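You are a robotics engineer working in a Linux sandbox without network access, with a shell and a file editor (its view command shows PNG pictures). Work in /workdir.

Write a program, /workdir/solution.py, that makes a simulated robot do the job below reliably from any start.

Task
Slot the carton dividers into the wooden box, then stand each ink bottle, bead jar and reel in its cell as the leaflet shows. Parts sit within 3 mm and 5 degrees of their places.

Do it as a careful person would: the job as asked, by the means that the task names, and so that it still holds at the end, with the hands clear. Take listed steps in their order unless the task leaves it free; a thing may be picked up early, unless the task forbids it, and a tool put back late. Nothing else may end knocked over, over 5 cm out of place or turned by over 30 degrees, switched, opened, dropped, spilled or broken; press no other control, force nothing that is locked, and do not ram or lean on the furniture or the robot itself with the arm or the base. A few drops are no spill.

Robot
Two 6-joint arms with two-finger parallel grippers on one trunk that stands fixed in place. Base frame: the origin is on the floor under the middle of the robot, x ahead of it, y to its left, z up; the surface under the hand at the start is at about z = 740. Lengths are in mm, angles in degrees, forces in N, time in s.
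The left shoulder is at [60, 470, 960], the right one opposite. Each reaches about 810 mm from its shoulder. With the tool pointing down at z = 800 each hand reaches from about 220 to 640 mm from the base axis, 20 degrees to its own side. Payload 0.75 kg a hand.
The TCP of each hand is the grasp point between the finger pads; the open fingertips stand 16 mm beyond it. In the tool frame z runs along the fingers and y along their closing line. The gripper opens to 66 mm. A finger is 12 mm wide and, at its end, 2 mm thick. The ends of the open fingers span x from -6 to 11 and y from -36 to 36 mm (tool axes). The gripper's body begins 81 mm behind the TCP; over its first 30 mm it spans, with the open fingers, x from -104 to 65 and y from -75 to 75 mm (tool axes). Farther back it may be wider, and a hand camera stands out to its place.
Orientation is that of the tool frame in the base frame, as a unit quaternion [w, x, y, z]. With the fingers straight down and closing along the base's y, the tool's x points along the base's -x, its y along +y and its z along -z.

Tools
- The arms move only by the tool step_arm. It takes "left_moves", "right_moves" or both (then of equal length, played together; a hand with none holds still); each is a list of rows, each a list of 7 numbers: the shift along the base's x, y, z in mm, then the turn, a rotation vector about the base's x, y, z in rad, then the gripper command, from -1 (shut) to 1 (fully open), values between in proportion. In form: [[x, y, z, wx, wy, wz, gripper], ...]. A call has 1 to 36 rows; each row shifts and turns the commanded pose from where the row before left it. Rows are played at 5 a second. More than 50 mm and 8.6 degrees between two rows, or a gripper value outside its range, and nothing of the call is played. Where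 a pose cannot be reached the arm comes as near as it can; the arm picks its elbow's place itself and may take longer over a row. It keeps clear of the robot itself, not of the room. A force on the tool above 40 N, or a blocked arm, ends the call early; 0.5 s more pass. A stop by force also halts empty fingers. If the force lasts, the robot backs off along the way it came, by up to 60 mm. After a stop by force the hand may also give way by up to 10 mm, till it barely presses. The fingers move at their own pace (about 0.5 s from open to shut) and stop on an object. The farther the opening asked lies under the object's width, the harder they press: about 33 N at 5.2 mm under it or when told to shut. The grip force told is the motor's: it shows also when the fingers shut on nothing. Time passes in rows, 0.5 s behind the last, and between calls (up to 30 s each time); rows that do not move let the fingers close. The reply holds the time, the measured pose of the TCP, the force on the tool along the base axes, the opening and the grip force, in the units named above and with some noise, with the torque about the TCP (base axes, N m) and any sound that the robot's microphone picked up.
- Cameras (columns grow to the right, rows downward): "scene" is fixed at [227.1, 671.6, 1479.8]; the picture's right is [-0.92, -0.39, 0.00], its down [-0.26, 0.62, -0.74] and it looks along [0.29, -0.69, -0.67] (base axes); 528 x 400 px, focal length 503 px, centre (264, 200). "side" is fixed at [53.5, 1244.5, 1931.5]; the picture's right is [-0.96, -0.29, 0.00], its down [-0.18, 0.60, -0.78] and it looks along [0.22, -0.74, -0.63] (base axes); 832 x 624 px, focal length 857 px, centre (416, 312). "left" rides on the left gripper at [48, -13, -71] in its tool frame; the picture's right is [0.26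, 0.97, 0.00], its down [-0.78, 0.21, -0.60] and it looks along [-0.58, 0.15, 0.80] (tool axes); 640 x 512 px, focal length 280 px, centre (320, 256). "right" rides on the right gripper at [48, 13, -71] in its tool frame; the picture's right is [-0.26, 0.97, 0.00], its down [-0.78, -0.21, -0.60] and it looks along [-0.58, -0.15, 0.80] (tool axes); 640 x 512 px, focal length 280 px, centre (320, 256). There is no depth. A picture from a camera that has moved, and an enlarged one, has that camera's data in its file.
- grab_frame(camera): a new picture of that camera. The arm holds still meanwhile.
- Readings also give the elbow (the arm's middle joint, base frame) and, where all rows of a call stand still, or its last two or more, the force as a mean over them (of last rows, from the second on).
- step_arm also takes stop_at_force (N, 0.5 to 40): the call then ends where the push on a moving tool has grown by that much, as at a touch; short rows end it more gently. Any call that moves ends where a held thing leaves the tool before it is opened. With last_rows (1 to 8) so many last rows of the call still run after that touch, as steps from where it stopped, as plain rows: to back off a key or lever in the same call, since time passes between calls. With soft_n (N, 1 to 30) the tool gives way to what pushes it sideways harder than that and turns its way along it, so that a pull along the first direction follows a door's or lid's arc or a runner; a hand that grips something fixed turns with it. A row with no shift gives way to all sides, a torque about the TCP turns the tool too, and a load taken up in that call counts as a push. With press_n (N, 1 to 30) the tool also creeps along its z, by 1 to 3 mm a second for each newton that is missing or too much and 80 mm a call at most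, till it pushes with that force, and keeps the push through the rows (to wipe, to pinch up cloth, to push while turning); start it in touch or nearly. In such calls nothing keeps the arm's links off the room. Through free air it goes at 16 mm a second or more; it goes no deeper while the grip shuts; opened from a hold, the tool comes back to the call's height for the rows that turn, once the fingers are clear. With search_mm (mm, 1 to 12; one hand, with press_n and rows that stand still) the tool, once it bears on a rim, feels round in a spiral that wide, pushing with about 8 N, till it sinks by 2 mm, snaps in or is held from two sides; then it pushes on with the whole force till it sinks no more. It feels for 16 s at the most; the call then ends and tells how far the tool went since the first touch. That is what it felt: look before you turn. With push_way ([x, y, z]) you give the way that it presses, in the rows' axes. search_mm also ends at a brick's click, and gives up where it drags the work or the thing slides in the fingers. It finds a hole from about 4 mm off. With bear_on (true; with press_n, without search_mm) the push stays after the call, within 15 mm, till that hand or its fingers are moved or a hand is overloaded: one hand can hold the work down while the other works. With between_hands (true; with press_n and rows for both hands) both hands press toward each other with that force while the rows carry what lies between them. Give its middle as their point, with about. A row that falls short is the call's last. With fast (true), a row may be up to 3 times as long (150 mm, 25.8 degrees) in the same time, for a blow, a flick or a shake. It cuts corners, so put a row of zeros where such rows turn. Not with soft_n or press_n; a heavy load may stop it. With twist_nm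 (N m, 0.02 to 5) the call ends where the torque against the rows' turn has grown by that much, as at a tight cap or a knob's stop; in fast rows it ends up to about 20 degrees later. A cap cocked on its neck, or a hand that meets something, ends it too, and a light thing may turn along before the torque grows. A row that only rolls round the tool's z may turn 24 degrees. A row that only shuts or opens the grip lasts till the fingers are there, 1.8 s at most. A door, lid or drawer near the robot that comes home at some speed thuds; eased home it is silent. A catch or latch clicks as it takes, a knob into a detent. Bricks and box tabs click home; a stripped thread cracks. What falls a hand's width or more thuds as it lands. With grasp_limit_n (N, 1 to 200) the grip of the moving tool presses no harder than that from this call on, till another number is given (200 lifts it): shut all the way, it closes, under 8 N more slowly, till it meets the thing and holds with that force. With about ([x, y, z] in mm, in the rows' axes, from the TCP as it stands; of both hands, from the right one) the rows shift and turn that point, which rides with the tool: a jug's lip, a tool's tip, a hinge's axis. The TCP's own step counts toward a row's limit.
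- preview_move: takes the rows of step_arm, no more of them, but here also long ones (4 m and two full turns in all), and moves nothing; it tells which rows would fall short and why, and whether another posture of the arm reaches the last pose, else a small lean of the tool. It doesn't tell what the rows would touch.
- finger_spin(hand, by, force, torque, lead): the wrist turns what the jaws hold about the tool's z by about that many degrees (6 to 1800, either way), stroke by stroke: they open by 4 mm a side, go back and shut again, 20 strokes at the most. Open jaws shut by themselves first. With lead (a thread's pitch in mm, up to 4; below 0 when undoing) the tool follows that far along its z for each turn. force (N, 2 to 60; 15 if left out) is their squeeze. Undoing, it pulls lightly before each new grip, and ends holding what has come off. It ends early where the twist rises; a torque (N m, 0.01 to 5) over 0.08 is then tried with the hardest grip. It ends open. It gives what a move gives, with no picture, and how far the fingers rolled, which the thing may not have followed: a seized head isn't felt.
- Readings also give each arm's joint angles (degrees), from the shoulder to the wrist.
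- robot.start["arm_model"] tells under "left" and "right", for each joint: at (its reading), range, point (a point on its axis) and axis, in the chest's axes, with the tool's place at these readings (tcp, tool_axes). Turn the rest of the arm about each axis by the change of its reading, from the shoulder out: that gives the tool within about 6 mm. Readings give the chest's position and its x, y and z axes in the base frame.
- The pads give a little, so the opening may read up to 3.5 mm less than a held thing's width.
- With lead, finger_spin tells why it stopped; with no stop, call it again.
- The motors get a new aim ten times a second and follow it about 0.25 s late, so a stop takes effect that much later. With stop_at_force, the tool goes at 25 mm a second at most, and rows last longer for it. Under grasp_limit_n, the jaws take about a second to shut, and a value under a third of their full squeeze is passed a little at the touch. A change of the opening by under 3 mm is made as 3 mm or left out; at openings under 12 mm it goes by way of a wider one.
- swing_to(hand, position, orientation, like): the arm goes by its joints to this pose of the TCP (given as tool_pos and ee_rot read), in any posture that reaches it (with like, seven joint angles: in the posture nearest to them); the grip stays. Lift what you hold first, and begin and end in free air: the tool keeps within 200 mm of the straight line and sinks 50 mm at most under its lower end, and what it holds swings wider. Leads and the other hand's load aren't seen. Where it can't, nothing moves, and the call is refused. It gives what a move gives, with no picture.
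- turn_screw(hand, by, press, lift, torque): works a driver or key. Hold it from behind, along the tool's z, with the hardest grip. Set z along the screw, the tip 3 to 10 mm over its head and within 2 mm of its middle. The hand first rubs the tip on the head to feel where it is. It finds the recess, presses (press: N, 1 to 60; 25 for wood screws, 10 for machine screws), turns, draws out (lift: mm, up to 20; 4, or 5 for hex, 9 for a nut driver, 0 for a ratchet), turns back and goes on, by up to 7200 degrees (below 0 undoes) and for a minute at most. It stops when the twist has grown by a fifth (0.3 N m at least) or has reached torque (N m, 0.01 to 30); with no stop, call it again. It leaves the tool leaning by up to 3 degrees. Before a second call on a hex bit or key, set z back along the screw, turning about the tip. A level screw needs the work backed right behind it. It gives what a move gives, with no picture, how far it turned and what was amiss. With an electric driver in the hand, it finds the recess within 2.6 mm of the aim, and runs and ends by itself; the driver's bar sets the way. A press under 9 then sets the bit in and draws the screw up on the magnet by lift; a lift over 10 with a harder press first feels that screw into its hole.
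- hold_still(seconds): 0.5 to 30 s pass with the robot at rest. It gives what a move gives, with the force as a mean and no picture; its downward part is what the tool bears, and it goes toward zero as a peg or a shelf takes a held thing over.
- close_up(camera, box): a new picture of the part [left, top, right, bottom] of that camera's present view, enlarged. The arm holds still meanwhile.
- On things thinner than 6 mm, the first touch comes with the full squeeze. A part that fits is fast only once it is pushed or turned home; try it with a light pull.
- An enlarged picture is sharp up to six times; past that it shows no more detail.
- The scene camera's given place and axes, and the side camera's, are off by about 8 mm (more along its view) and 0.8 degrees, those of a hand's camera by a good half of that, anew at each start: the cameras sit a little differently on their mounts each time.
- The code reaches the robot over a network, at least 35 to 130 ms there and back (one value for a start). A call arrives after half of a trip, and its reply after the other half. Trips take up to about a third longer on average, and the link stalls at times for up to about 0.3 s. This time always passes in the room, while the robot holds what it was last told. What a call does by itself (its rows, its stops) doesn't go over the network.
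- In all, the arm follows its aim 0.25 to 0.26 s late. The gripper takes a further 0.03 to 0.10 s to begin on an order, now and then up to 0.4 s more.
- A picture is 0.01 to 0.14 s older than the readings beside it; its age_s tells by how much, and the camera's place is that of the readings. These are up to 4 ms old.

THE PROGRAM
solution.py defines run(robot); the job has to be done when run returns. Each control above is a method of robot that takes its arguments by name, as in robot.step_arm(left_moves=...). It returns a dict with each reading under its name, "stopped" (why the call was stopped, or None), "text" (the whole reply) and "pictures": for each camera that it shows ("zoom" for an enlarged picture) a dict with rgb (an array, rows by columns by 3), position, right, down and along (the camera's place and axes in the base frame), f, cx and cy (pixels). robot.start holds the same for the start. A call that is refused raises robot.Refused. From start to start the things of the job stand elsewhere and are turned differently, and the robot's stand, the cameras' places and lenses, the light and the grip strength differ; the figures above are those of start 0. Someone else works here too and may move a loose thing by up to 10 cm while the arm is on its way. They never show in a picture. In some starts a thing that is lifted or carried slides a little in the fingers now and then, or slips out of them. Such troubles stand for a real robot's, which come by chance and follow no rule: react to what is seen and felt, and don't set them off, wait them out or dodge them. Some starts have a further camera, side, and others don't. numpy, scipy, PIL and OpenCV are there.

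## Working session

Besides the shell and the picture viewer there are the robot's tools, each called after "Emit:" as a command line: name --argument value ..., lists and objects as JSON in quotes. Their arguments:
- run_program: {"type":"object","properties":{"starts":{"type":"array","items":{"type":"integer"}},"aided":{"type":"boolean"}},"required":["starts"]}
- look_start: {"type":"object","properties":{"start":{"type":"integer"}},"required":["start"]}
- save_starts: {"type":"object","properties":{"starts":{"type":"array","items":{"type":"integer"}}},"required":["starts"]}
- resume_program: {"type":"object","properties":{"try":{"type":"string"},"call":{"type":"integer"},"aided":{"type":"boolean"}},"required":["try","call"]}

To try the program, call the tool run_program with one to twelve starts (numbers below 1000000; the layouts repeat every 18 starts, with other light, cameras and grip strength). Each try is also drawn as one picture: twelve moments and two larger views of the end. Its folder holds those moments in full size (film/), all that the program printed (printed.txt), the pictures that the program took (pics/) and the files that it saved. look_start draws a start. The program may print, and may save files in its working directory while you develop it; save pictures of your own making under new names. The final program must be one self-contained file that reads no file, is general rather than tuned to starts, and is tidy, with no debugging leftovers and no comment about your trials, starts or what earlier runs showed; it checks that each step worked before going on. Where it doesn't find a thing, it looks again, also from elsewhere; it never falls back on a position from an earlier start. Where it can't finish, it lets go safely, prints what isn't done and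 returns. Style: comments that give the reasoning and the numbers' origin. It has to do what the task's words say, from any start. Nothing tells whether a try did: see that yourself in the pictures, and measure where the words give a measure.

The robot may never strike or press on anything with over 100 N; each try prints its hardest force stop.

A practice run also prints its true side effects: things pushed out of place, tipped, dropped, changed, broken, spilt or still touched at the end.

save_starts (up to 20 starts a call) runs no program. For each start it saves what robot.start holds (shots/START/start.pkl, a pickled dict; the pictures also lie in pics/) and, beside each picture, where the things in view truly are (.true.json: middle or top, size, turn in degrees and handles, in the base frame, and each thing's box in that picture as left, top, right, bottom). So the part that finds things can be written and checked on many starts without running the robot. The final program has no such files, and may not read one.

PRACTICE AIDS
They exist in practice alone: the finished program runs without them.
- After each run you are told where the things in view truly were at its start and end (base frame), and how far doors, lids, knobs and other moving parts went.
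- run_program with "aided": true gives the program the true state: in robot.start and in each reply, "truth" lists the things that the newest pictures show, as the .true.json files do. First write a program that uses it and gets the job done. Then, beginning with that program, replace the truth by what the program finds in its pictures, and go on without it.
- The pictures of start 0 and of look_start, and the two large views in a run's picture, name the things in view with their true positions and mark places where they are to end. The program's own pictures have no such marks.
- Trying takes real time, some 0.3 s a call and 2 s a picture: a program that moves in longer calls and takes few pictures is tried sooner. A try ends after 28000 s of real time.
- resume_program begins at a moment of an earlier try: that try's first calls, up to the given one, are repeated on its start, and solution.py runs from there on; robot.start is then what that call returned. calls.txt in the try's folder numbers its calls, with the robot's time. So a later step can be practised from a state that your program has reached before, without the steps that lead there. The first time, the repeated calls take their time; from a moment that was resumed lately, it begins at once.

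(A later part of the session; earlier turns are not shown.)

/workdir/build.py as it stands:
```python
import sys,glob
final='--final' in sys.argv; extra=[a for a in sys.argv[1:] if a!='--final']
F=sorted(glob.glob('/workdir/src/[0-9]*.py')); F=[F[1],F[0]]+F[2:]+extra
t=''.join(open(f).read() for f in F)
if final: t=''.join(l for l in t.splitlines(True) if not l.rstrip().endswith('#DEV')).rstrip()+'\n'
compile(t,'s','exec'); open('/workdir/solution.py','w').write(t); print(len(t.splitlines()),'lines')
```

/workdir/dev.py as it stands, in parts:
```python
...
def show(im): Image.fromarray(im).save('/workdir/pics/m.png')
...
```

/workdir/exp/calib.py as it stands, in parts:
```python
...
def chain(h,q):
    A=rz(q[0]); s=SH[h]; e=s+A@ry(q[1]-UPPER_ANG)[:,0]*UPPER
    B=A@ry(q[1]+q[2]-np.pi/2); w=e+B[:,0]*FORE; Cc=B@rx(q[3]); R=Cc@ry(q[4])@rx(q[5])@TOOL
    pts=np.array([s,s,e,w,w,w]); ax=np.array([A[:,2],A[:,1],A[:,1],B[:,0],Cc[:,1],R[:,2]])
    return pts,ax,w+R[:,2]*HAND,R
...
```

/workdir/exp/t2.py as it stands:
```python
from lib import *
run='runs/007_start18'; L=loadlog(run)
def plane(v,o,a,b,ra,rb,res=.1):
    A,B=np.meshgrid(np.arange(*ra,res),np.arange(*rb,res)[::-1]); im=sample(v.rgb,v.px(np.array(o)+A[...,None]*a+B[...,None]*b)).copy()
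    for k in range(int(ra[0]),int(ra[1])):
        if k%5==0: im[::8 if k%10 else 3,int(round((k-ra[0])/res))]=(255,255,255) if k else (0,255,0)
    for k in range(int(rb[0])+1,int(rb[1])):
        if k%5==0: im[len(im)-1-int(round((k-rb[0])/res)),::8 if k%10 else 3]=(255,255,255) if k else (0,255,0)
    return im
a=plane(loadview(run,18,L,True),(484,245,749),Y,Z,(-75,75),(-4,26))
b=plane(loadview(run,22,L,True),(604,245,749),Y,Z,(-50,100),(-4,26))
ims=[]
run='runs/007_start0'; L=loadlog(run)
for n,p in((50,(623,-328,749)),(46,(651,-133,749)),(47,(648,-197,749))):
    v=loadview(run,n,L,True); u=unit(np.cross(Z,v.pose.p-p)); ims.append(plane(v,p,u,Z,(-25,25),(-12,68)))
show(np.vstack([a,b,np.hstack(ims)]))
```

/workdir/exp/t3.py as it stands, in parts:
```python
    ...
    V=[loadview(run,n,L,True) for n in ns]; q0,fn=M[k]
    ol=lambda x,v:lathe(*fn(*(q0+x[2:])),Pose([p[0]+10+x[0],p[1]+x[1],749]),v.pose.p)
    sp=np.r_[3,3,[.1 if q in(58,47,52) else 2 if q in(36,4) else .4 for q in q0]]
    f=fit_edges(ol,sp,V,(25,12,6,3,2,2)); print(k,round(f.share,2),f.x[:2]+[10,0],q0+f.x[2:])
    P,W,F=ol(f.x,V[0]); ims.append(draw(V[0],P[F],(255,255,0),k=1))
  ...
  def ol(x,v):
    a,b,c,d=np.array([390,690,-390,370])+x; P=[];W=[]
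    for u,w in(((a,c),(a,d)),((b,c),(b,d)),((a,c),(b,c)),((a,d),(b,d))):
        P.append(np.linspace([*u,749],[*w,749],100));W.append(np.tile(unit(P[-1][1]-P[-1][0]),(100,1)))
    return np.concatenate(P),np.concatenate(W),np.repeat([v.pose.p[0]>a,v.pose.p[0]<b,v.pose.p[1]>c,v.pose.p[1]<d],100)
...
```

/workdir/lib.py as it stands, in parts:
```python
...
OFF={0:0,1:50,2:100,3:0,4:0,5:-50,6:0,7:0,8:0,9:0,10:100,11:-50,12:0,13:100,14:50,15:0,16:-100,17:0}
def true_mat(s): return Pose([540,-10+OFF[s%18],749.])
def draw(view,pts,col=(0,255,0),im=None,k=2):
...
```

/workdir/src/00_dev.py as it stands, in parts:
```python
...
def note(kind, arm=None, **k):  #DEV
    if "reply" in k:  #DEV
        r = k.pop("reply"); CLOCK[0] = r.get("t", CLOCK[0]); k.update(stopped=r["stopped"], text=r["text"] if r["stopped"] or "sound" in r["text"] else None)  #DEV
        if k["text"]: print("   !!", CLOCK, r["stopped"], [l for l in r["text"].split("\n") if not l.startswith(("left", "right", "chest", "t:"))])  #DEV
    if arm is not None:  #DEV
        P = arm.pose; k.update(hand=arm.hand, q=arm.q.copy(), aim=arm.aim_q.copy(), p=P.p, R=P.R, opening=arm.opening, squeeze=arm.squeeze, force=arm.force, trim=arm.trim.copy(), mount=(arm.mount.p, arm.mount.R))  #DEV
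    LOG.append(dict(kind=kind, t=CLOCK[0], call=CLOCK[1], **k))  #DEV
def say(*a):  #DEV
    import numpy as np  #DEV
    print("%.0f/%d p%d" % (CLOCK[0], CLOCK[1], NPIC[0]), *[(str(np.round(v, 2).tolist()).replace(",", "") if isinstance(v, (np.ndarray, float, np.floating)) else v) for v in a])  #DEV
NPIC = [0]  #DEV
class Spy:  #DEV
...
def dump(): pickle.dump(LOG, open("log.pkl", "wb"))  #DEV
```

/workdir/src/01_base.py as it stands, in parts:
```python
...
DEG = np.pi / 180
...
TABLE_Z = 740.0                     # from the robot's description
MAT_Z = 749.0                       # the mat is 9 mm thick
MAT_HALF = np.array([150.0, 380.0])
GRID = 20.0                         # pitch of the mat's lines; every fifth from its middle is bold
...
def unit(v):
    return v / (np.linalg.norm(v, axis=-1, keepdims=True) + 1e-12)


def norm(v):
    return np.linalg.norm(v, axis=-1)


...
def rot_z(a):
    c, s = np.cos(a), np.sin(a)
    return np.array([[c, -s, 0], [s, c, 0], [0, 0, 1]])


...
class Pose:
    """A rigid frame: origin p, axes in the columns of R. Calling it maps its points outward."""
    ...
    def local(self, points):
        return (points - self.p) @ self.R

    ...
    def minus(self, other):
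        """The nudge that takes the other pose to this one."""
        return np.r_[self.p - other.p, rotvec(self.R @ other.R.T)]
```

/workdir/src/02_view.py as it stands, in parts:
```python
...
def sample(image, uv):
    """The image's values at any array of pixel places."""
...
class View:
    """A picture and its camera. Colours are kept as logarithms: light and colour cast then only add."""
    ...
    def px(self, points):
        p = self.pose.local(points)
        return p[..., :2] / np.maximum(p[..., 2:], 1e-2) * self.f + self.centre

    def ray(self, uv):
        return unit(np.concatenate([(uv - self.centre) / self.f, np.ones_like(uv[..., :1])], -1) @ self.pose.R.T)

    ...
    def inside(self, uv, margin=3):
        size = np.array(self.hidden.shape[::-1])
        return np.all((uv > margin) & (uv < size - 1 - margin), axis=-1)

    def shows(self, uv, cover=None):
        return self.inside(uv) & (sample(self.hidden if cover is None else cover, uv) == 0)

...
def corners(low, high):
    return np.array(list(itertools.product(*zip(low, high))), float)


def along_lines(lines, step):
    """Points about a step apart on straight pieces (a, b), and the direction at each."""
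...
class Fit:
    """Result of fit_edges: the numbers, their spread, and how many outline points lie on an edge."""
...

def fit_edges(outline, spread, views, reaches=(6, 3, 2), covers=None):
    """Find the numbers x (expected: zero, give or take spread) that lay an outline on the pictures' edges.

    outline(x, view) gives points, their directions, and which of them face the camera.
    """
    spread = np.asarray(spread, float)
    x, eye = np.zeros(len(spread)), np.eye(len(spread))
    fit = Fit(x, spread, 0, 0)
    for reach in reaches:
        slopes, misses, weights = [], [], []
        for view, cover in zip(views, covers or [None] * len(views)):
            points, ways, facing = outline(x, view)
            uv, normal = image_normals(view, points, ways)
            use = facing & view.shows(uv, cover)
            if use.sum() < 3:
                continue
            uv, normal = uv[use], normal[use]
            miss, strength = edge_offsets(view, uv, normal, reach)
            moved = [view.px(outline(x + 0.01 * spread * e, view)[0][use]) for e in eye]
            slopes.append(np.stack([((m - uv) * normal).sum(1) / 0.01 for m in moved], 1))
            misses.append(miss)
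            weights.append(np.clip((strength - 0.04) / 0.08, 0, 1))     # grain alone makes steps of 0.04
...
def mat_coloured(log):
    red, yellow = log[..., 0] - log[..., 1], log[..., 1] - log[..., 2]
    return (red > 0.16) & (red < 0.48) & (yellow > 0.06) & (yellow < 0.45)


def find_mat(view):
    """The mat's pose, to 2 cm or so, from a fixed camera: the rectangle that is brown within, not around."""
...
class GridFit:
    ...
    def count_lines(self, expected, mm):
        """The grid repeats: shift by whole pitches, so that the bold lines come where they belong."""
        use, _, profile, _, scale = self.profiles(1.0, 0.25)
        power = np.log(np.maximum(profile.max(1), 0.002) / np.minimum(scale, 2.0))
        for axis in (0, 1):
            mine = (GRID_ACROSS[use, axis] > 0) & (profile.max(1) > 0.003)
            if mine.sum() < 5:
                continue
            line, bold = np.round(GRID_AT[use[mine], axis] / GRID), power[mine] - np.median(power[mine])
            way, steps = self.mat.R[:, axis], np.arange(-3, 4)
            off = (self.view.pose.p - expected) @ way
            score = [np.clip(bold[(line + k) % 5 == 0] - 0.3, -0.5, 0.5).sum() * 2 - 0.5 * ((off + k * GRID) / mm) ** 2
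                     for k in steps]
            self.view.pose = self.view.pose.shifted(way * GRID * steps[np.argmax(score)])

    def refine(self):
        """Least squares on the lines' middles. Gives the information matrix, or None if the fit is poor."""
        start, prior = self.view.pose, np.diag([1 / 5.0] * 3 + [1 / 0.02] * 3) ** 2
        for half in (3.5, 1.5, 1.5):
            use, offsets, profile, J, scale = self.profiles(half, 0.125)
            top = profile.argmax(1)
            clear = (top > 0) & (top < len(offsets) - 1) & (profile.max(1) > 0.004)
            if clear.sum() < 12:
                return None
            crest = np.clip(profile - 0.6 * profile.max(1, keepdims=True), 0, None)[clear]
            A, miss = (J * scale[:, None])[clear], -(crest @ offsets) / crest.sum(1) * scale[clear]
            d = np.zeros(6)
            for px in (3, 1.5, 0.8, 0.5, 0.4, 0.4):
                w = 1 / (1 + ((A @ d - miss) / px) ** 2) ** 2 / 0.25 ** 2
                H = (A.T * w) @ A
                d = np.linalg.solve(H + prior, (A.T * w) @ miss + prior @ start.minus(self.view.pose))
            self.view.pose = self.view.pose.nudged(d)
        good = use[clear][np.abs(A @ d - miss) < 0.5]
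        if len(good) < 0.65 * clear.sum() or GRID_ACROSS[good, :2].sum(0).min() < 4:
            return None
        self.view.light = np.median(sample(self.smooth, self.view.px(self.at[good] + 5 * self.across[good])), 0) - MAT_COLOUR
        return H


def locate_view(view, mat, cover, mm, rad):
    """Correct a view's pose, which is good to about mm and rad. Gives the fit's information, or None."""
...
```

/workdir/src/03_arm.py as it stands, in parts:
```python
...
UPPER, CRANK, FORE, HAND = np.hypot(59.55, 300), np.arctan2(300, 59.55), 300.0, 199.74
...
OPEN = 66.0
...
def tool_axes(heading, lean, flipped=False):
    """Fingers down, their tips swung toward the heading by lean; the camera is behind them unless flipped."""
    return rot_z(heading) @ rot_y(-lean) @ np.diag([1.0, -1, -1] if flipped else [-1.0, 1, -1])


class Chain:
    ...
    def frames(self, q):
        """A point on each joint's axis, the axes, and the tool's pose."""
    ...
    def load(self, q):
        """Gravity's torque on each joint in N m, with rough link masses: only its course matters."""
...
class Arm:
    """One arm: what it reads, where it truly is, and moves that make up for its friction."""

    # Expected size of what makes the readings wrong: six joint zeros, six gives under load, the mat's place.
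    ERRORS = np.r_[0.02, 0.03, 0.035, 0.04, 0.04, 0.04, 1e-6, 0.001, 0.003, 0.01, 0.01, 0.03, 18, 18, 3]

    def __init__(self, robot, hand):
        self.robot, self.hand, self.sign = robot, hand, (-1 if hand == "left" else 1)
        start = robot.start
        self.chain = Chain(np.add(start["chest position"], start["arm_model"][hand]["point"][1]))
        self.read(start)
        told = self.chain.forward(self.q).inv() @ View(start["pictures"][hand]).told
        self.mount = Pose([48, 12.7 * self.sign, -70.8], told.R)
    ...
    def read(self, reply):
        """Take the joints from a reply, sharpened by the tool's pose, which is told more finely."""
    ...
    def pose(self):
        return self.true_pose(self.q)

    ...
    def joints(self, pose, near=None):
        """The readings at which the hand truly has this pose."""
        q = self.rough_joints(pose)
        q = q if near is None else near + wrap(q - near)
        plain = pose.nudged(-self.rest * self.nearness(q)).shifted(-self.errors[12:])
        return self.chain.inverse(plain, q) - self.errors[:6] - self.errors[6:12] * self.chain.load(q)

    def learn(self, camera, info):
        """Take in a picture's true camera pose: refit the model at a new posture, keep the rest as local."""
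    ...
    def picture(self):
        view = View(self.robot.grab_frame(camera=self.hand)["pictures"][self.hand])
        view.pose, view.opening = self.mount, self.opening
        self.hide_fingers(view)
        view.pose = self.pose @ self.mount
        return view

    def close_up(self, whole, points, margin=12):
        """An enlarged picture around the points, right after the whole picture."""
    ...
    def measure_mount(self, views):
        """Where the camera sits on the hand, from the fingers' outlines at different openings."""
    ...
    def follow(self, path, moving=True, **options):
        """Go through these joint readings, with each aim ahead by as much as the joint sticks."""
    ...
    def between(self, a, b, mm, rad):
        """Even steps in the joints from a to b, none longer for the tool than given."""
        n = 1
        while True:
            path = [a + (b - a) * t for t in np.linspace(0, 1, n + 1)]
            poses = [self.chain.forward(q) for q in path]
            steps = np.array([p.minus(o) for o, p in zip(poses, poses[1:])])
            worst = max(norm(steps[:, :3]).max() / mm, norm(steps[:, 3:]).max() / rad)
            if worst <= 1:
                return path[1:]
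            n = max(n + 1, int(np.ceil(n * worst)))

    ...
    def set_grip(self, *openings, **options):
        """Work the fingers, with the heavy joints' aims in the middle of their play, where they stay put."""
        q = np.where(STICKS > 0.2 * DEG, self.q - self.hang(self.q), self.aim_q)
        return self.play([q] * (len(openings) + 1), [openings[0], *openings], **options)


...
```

View /workdir/pics/m.png

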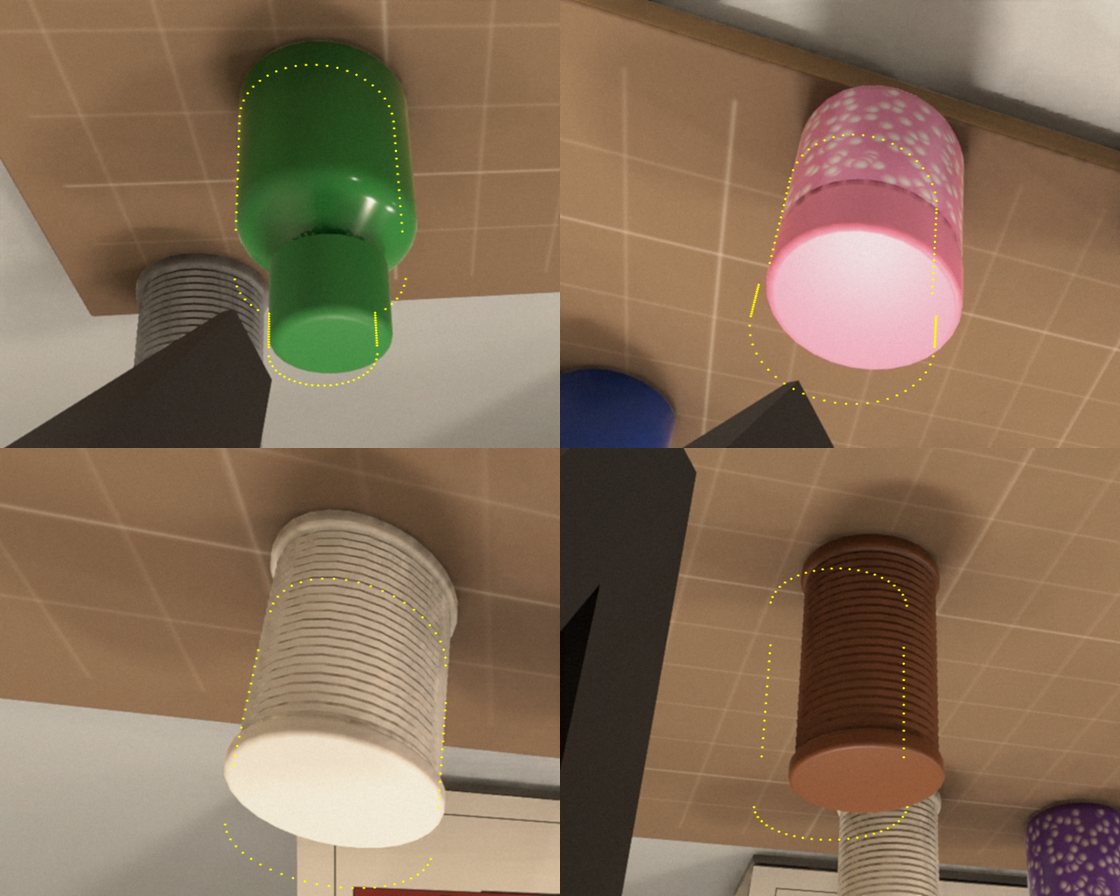

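```bash
cd /workdir && sed -i 's/Pose(\[540,-10+OFF/Pose([545,-15+OFF/' lib.py && sed -i 's/p\[0\]+10+x/p[0]+x/; s/f.x\[:2\]+\[10,0\]/f.x[:2]/; s/\[390,690,-390,370\]/[395,695,-395,365]/; s/(25,12,6,3,2,2)/(10,6,3,2,2)/' exp/t3.py && ./py exp/t2.py && cp pics/m.png pics/a.png && ./py exp/t3.py
```

```text
bottle 0.88 [0.18 0.18] [16.06  1.64 36.27  4.94 10.41 57.94  2.05]
jar 0.95 [0.58 0.27] [16.87  2.1  17.06 46.94  2.09]
reel 0.96 [0.43 0.03] [16.02  0.75 15.01 52.    1.09]
reel 0.94 [0.29 0.15] [15.9   1.09 14.86 51.99  0.94]
mat [ 0.72 -0.54  0.69 -0.05] [0.13 0.1  0.05 0.07] 0.912614
bottle 0.87 [0.17 0.27] [15.97  1.65 36.56  4.3  10.27 57.96  1.77]
jar 0.95 [0.59 0.21] [16.87  2.12 17.04 46.94  2.08]
reel 0.77 [0.47 0.01] [15.99  1.   15.03 51.96  1.21]
reel 0.9 [0.35 0.21] [15.92  0.92 14.85 51.97  1.1 ]
mat [ 0.71 -0.53  0.7  -0.17] [0.09 0.11 0.05 0.07] 0.9159354
```

View /workdir/pics/a.png

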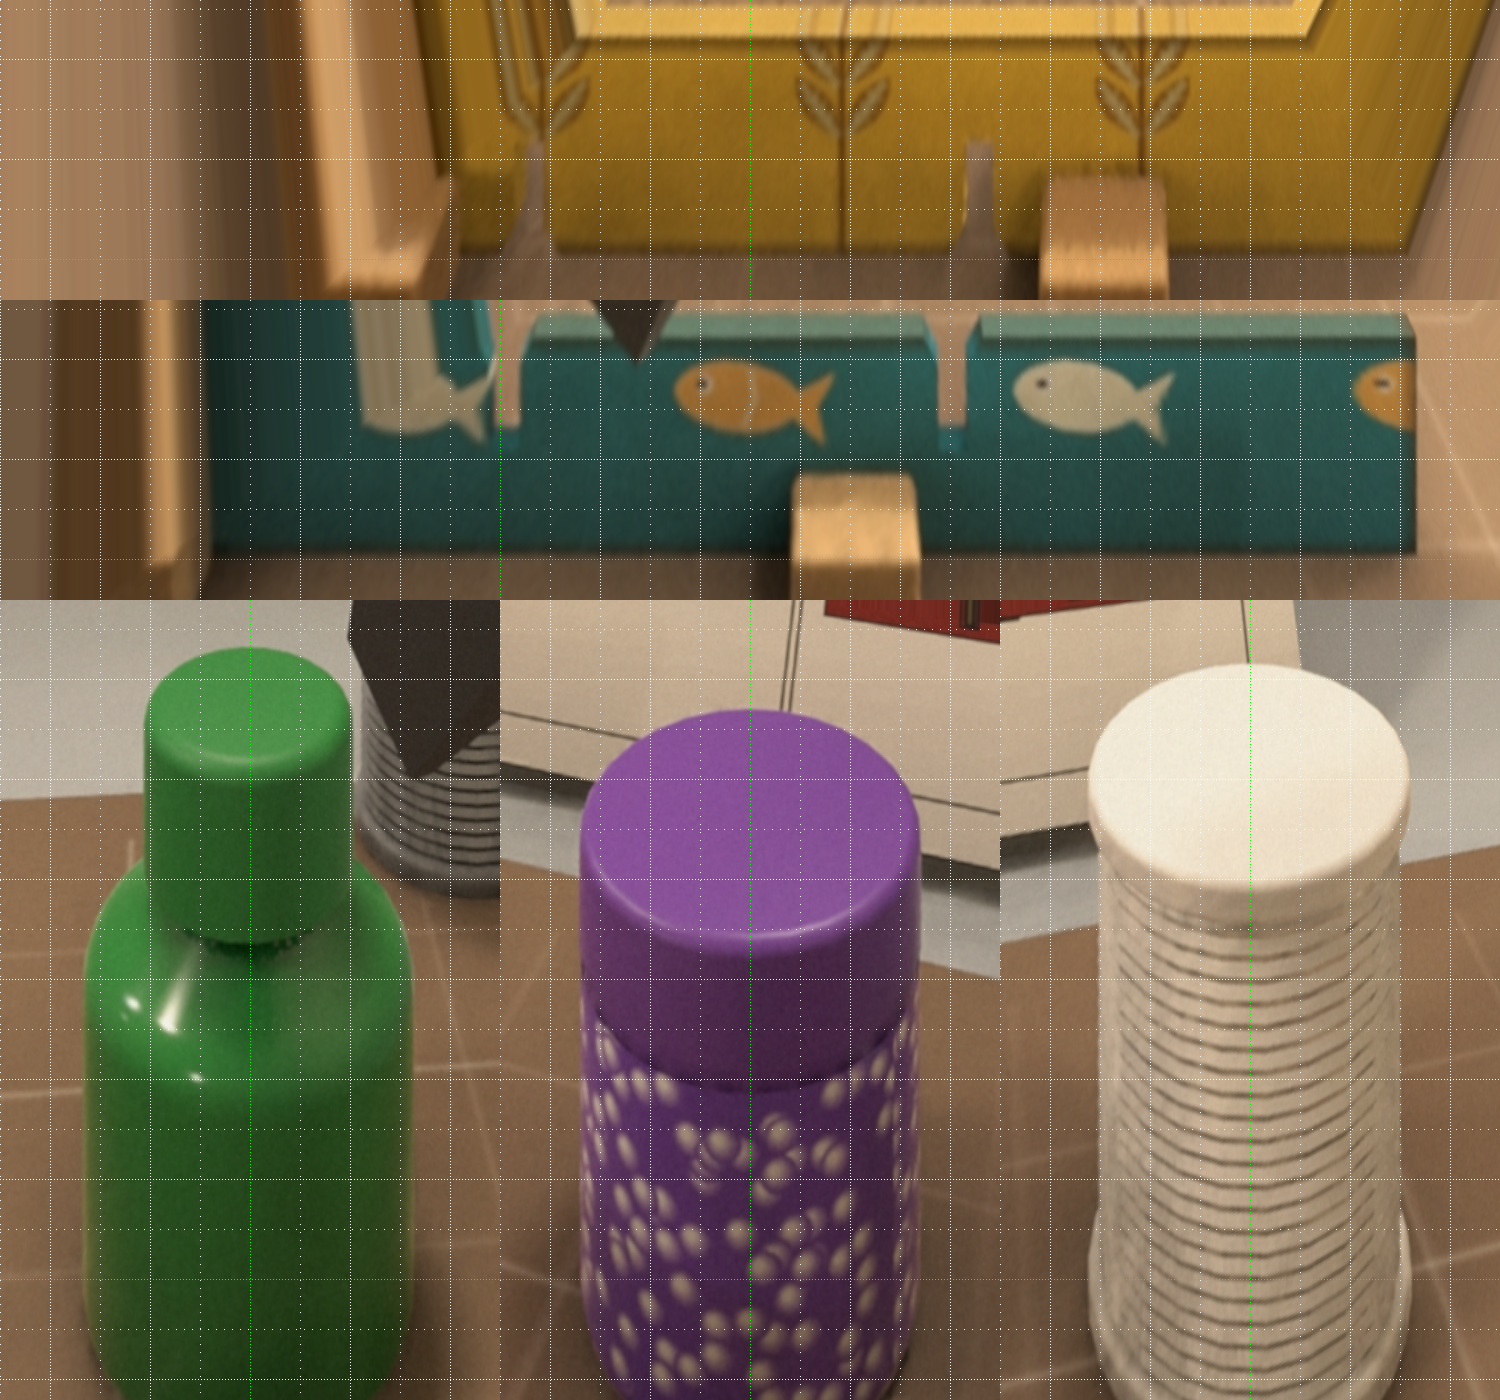

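```bash
cd /workdir && cat >> lib.py <<'E'
def truth0(s):
    T={}
    for f in glob.glob(f'shots/{s%18}/pics/*.true.json')+glob.glob(f'shots/{s%18}/*.true.json'):
        j=json.load(open(f)); j=j if isinstance(j,list) else j['things']
        for t in j:
            if 'divider' not in t['name']: T[t['name'].split()[0]]=t
    return T
E
cat > exp/t4.py <<'E'
from lib import *
print(list(truth0(1).values())[0])
im=np.full((620,1000,3),255,np.uint8); f=lambda x,y:(int(500-y),int(300-x))
cv2.rectangle(im,f(150,380),f(-150,-380),(0,0,0));cv2.rectangle(im,f(52,95),f(-92,-95),(0,0,0))
for s in range(18):
    T=truth0(s); o=[]
    for n,t in T.items():
        c=np.array(t['centre']); d=np.hypot(c[0]-60,470-abs(c[1])); ly=t.get('tilt',0)>30
        if d>725 or ly: o.append('%s(%d,%d)%d%s'%(n,c[0],c[1],d,'L' if ly else ''))
        cv2.circle(im,f(*true_mat(s).local(c)[:2]),5,(255,0,0) if ly else (0,0,255),-1 if d>725 else 1)
    print(s,OFF[s],len(T),*o)
show(im)
E
./py exp/t4.py
```

```text
{'name': 'red ink bottle', 'centre': [650.0, -119.0, 778.0], 'size': [33.0, 33.0, 58.0], 'yaw': -6.0, 'tilt': 0, 'foot_top_z': [749.0, 807.0]}
0 0 11 red(661,-35)741
1 50 11 blue(747,-275)714L brown(656,25)743
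2 100 11 yellow(340,-92)470L green(625,-333)581L brown(670,34)749
3 0 11 yellow(351,-138)441L green(569,-440)509L pink(343,-285)338L
4 0 11 green(739,-353)689L
5 -50 11
6 0 11 green(748,-309)706L brown(664,20)753
7 0 11 teal(633,0)741 white(681,-68)739
8 0 11 brown(634,-10)735
9 0 11
10 100 11 purple(657,27)743
11 -50 11 green(740,-415)682L
12 0 11
13 100 11 pink(351,-282)346L teal(665,-38)743 grey(593,-334)550L
14 50 11 teal(669,30)751 grey(734,-308)693L
15 0 11
16 -100 11
17 0 11 teal(666,-60)731 grey(734,-359)683L
```

View /workdir/pics/m.png

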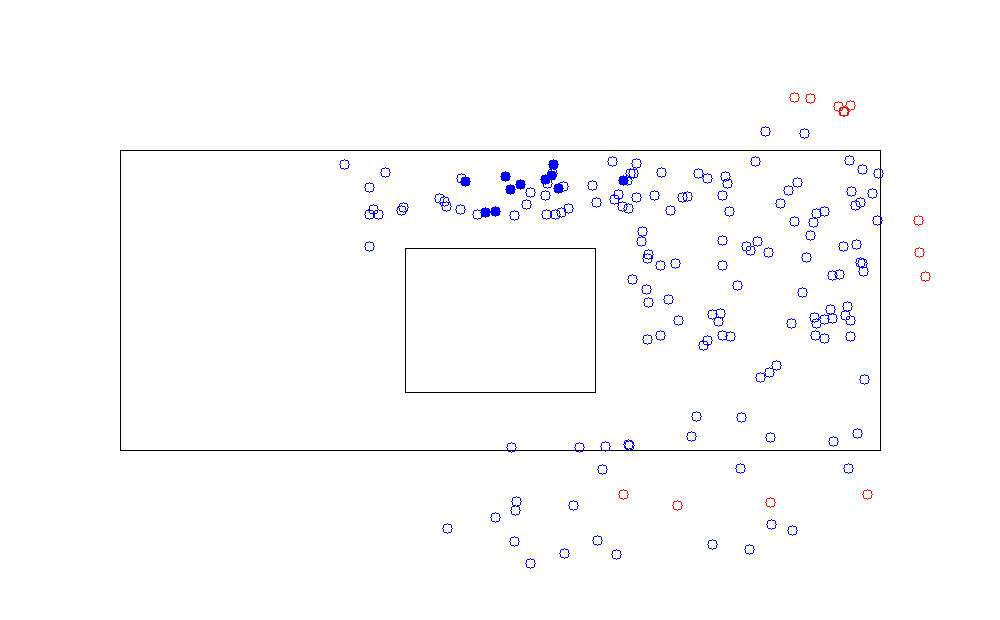

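```bash
cd /workdir && ./py -c "
import pickle
s=pickle.load(open('shots/0/start.pkl','rb')); print(s['arm_model']['left']['range'],s['arm_model']['right']['range'])"
python3 - <<'E'
import re
p='/workdir/src/02_view.py'; t=open(p).read()
t=t.replace('''def fit_edges(outline, spread, views, reaches=(6, 3, 2), covers=None):''','''def fit_edges(outline, spread, views, reaches=(6, 3, 2), in_sight=None):''')
t=t.replace('''    outline(x, view) gives points, their directions, and which of them face the camera.
''','''    outline(x, view) gives points, their directions, and which of them face the camera;
    in_sight(view, points) tells which points no other thing hides.
''')
t=t.replace('''        for view, cover in zip(views, covers or [None] * len(views)):''','''        for view, free in zip(views, unblocked):''')
t=t.replace('''    fit = Fit(x, spread, 0, 0)
''','''    fit = Fit(x, spread, 0, 0)
    unblocked = [in_sight(view, outline(x, view)[0]) if in_sight else True for view in views]
''')
t=t.replace("use = facing & view.shows(uv, cover)","use = facing & free & view.shows(uv)")
t=t.replace('''    def shows(self, uv, cover=None):
        return self.inside(uv) & (sample(self.hidden if cover is None else cover, uv) == 0)''','''    def shows(self, uv):
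        return self.inside(uv) & (sample(self.hidden, uv) == 0)''')
t=t.replace('''        """The grid repeats: shift by whole pitches, so that the bold lines come where they belong."""''','''        """The grid repeats: shift by whole pitches, so that the bold lines and the mat's rim fit too."""''')
t=t.replace("np.arange(-3, 4)","np.arange(-5, 6)")
t=t.replace('''* 2 - 0.5 * ((off + k * GRID) / mm) ** 2
                     for k in steps]''','''* 2 - 0.5 * ((off + k * GRID) / mm) ** 2
                     + self.rim_fits(axis, k * GRID) for k in steps]''')
t=t.replace('''    def refine(self):''','''    def rim_fits(self, axis, shift):
        """At how many places along the mat's two rims it is brown just within and not just outside."""
        along = np.outer(np.arange(-MAT_HALF[1 - axis], MAT_HALF[1 - axis], 10), (Y, X)[axis])
        across = np.outer([1, -1], MAT_HALF[axis] + np.array([-6, 14])) - shift
        uv = self.view.px(self.mat(along + across[:, :, None, None] * (X, Y)[axis]))
        brown = mat_coloured(sample(self.smooth, uv))
        return (self.view.shows(uv).all(1) & brown[:, 0] & ~brown[:, 1]).sum()

    def refine(self):''')
open(p,'w').write(t)
p='/workdir/src/03_arm.py'; t=open(p).read()
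t=t.replace("0.03, 18, 18, 3]","0.03, 25, 25, 3]")
t=t.replace("        n = 1\n        while True:","        n = int(np.abs(b - a).max() / (12 * DEG)) + 1\n        while True:")
open(p,'w').write(t)
E
cat > src/04_things.py <<'E'
# ---------------------------------------------------------------- the things (sizes as measured in close-ups)

PITCH = 45.0                        # of the cells
FLOOR, RIM = 5.0, 27.0              # heights in the box, over the mat
BOX_OUTER, BOX_INNER = np.array([72.5, 95.0]), np.array([66.5, 89.0])
MOUTH = 2.9                         # half the width of the funnel that each groove and slot begins with
CARD, CARD_HEIGHT = 2.0, 22.0


def block_distance(points, middles, halves):
    d = np.abs(points[..., None, :] - middles) - halves
    return (norm(np.maximum(d, 0)) + np.minimum(d.max(-1), 0)).min(-1)


class Thing:
    """Something rigid, made of blocks. Its pose is None while nobody knows where it is."""

    def __init__(self, name, middles, halves):
        self.name, self.pose, self.home = name, None, None
        self.middles, self.halves = np.array(middles, float), np.array(halves, float)
        self.hull = corners((self.middles - self.halves).min(0), (self.middles + self.halves).max(0))
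        self.middle = self.hull.mean(0)
        self.size = norm(self.hull[0] - self.middle)

    @property
    def centre(self):
        return self.pose(self.middle)

    def distance(self, points):
        return block_distance(self.pose.local(points), self.middles, self.halves)

    def hides(self, eye, points):
        a = self.pose.local(points)[:, None]
        way = self.pose.local(eye) - a + 1e-9
        near, far = (self.middles - self.halves - 0.5 - a) / way, (self.middles + self.halves + 0.5 - a) / way
        return (np.minimum(near, far).max(-1).clip(0) < np.maximum(near, far).min(-1).clip(None, 1)).any(1)


class Box(Thing):
    """Origin on the mat under its middle, x away from the red wall."""

    def __init__(self):
        (x, y), (wide, long) = (BOX_OUTER + BOX_INNER) / 2, BOX_OUTER
        super().__init__("box", [(0, 0, FLOOR / 2), (x, 0, RIM / 2), (-x, 0, RIM / 2), (0, y, RIM / 2), (0, -y, RIM / 2)],
                         [(wide, long, FLOOR / 2)] + [(3, long, RIM / 2)] * 2 + [(wide, 3, RIM / 2)] * 2)
        self.edges = along_lines([line for x, y in (BOX_OUTER, BOX_INNER) for s in (-1, 1)
                                  for line in (((s * x, -y, RIM), (s * x, y, RIM)), ((-x, s * y, RIM), (x, s * y, RIM)))], 4)

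    def outline(self, eye):
        return *self.edges, np.ones(len(self.edges[0]), bool)


class Divider(Thing):
    """Origin in the middle of its lower edge, x along it, z up."""

    def __init__(self, name, half, slots):
        super().__init__(name, [(0, 0, CARD_HEIGHT / 2)], [(half, CARD / 2, CARD_HEIGHT / 2)])
        self.half, self.slots = half, np.array(slots)
        self.skin = along_lines([((-half, 0, z), (half, 0, z)) for z in (0, CARD_HEIGHT)], 6)[0]
        lengthwise = [((-half, y, z), (half, y, z)) for y in (-1, 1) for z in (0, CARD_HEIGHT)]
        ends = [((x, y, 1), (x, y, CARD_HEIGHT - 1)) for x in (-half, half) for y in (-1, 1)]
        self.edges = [np.concatenate(part) for part in zip(along_lines(lengthwise, 4), along_lines(ends, 2))]

    def outline(self, eye):
        """Edges between a face that the eye sees and one that it doesn't."""
        points, ways = self.edges
        toward, out = eye - points, np.sign(points - self.middle)
        faces = toward * out > 0
        return points, ways, faces[:, 1] != np.where(ways[:, 0] > 0.5, faces[:, 2], faces[:, 0])


class Item(Thing):
    """A bottle, jar or reel. Origin in the middle of its foot, z up its axis."""

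    # Drums as radius, bottom, top, and the rounding of their lower and upper edge (0: no edge to be seen).
    DRUMS = {"bottle": [(16.0, 0, 36.4, 1.6, 4.5), (10.3, 36.4, 58, 0, 1.9)],
             "jar": [(17.0, 0, 47, 2.1, 2.1)],
             "reel": [(16.0, 0, 4, 1, 0), (15.0, 4, 48, 0, 0), (16.0, 48, 52, 0, 1.1)]}

    def __init__(self, colour, kind):
        self.colour, self.kind, self.drums = colour, kind, self.DRUMS[kind]
        self.radius, self.height = self.drums[0][0], self.drums[-1][2]
        super().__init__(f"{colour} {kind}", [(0, 0, self.height / 2)], [(self.radius, self.radius, self.height / 2)])
        self.hull = self.skin = np.concatenate([ring(12) * r + Z * z for r, low, high, _, _ in self.drums for z in (low, high)])

    @property
    def stands(self):
        return self.pose.R[2, 2] > 0.9

    def distance(self, points):
        p = self.pose.local(points)
        d = np.array([np.stack([norm(p[..., :2]) - r, np.abs(p[..., 2] - (low + high) / 2) - (high - low) / 2], -1)
                      for r, low, high, _, _ in self.drums])
        return (norm(np.maximum(d, 0)) + np.minimum(d.max(-1), 0)).min(0)

    def hides(self, eye, points):
        way = unit(eye - points)
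        nearest = ((self.centre - points) * way).sum(1)
        steps = np.clip(nearest[:, None] + np.arange(-24, 25, 4), 0, norm(eye - points)[:, None])
        return self.distance(points[:, None] + steps[..., None] * way[:, None]).min(1) < 1

    def outline(self, eye, n=32):
        """Where the lines of sight graze the drums' sides and rounded edges."""
        off_axis, toward = np.hypot(eye[0], eye[1]), rot_z(np.arctan2(eye[1], eye[0]))
        out, parts = ring(n) @ toward.T, []
        for r, low, high, below, above in self.drums:
            for z, rounding, up in ((low, below, -1), (high, above, 1)):
                if rounding:
                    core = out * (r - rounding) + Z * (z - up * rounding)
                    outward, upward = ((eye - core) * out).sum(1), (eye[2] - core[:, 2]) * up
                    slope = np.arctan2(-outward * np.sign(upward), np.abs(upward))[:, None]
                    ends = np.pi / 2 if z in (0, self.height) else 0.6     # a shoulder goes on into the neck
                    parts.append((core + rounding * (out * np.cos(slope) + Z * up * np.sin(slope)),
                                  out @ rot_z(np.pi / 2).T, (slope[:, 0] > 0) & (slope[:, 0] < ends)))
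            heights = np.arange(low + (8 if low else 3), high - 3, 100 / n)
            for side in (-1, 1):
                graze = toward @ rot_z(side * np.arccos(min(r / (off_axis + 1e-9), 1)))[:, 0]
                parts.append((graze * r + np.outer(heights, Z), np.outer(heights > 0, Z), (heights > 0) & (off_axis > 1.5 * r)))
        return [np.concatenate(part) for part in zip(*parts)]


def ring(n):
    a = np.arange(n) * 2 * np.pi / n
    return np.stack([np.cos(a), np.sin(a), np.zeros(n)], 1)


def outline_at(thing, pose, view, *options):
    points, ways, facing = thing.outline(pose.local(view.pose.p), *options)
    return pose(points), ways @ pose.R.T, facing


# The leaflet's view from above: the far row first, each row from the left as seen from the red wall.
LEAFLET = [("bottle", ("red", "yellow", "green", "blue")),
           ("jar", ("pink", "teal", "purple", "orange")),
           ("reel", ("white", "brown", "grey", "black"))]


class Scene:
    """All that is on the table, as far as it is known."""

    def __init__(self, mat):
        self.mat, self.box = mat, Box()
        self.dividers, self.items = [], []
        for x in (0.5, -0.5):
            self.dividers.append(Divider("long divider", 91.5, (-PITCH, 0, PITCH)))
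            self.dividers[-1].home = Pose([x * PITCH, 0, FLOOR], rot_z(-np.pi / 2))
        for y in (-1, 0, 1):
            self.dividers.append(Divider("short divider", 69.0, (-PITCH / 2, PITCH / 2)))
            self.dividers[-1].home = Pose([0, y * PITCH, FLOOR])
        for row, (kind, colours) in enumerate(LEAFLET):
            for column, colour in enumerate(colours):
                self.items.append(Item(colour, kind))
                self.items[-1].home = Pose([(1 - row) * PITCH, (1.5 - column) * PITCH, FLOOR])

    def things(self, *but):
        return [t for t in [self.box] + self.dividers + self.items if t.pose is not None and t not in but]

    def off_mat(self, points):
        return (np.abs(self.mat.local(points)[..., :2]) - MAT_HALF).max(-1)

    def ground(self, points):
        return np.where(self.off_mat(points) < 0, MAT_Z, TABLE_Z)

    def in_sight(self, *but):
        def test(view, points):
            free, middle = np.ones(len(points), bool), points.mean(0)
            way, size = unit(view.pose.p - middle), norm(points - middle).max()
            for thing in self.things(*but):
                if norm(np.cross(thing.centre - middle, way)) < thing.size + size:
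                    free &= ~thing.hides(view.pose.p, points)
            return free
        return test

    def distance(self, points, *but):
        """How near each point comes to a thing, up to 30 mm."""
        d = np.full(len(points), 30.0)
        for thing in self.things(*but):
            near = norm(points - thing.centre) < thing.size + 30
            if near.any():
                d[near] = np.minimum(d[near], thing.distance(points[near]))
        return d

    def over_ground(self, points):
        """How near each point comes to the table or the mat."""
        beside, over = self.off_mat(points), points[..., 2] - MAT_Z
        return np.minimum(np.hypot(beside.clip(0), over.clip(0)) + np.maximum(beside, over).clip(None, 0),
                          points[..., 2] - TABLE_Z)


E
cat > exp/surv.py <<'E'
def posture_cost(arm,q):
    bend=q[2]-(np.pi/2-CRANK)+np.pi/2-np.pi/2
    d=norm(arm.chain.frames(q)[0][3]-arm.chain.shoulder)
    return max(d-580,0)/5+max(.5-q[4],0)*10+max(q[4]-1.9,0)*10+max(abs(q[5])-2.8,0)*10
def run(robot):
    robot=Spy(robot)
    try: run2(robot)
    finally: dump()
def run2(robot):
    mat,sc=find_mat(View(robot.start['pictures']['scene']))
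    A={h:Arm(robot,h) for h in('left','right')}
    def look(a):
        v=a.picture(); e=v.pose; n=len(a.samples)
        info=locate_view(v,mat,v.hidden,*((16,.05) if n==0 else (5,.02) if n<4 else (3,.01)))
        if info is not None: v.pose=a.learn(v.pose,info); v.located=True
        d=v.pose.minus(e)
        if not v.located or (n and norm(d[:3])>4): say('look',a.hand,v.located,d[:3],d[3:]/DEG)
        note('view',a,n=NPIC[0],cam=(v.pose.p,v.pose.R),light=v.light,mat=(mat.p,mat.R),located=v.located); return v
    def zoom(a,v,pts):
        z=a.close_up(v,pts); note('view',a,n=NPIC[0],cam=(z.pose.p,z.pose.R),light=z.light,mat=(mat.p,mat.R),located=v.located,zoom=True)
    def go(a,x,y,dist,turn,tilt):
        T=mat([x,y,20]); d=T-a.chain.shoulder; C=[]
        for lean in np.arange(-20,40,5):
            R=tool_axes(np.arctan2(d[1],d[0])+turn*DEG*a.sign,lean*DEG); ray=R@a.mount.R@unit(np.array([0,-.3,1]))
            g=Pose(T-ray*dist-R@a.mount.p,R); q=a.joints(g)
            C.append((posture_cost(a,q)+((np.arccos(-ray[2])/DEG-tilt)/20)**2+max(870-g.p[2],0),lean,q))
        a.follow(a.between(a.q,min(C)[2],42,7.5*DEG))
    for a in A.values():
        s=-a.sign
        go(a,-60,s*260,300,0,20)
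        vs=[a.picture()]; a.set_grip(24); vs.append(a.picture()); a.set_grip(OPEN); m0=a.mount
        if not a.measure_mount(vs): say('mount failed')
        look(a)
        for k in ((90,s*290,270,-20,20),(-170,s*250,280,-70,10),(-160,s*40,280,-20,20),(70,s*60,280,0,25)):
            go(a,*k); v=look(a)
        if a.hand=='right': zoom(a,v,mat(corners([190,-180,10],[250,-90,110])))
        go(a,-60,s*360,300,0,20)
E
python3 build.py exp/surv.py
```

```text
[[-175.0, 175.0], [-104.0, 70.0], [0.0, 0.0], [2.0, 178.0], [-175.0, 175.0], [-105.0, 126.0], [-175.0, 175.0]] [[-175.0, 175.0], [-104.0, 70.0], [0.0, 0.0], [2.0, 178.0], [-175.0, 175.0], [-105.0, 126.0], [-175.0, 175.0]]
941 lines
```

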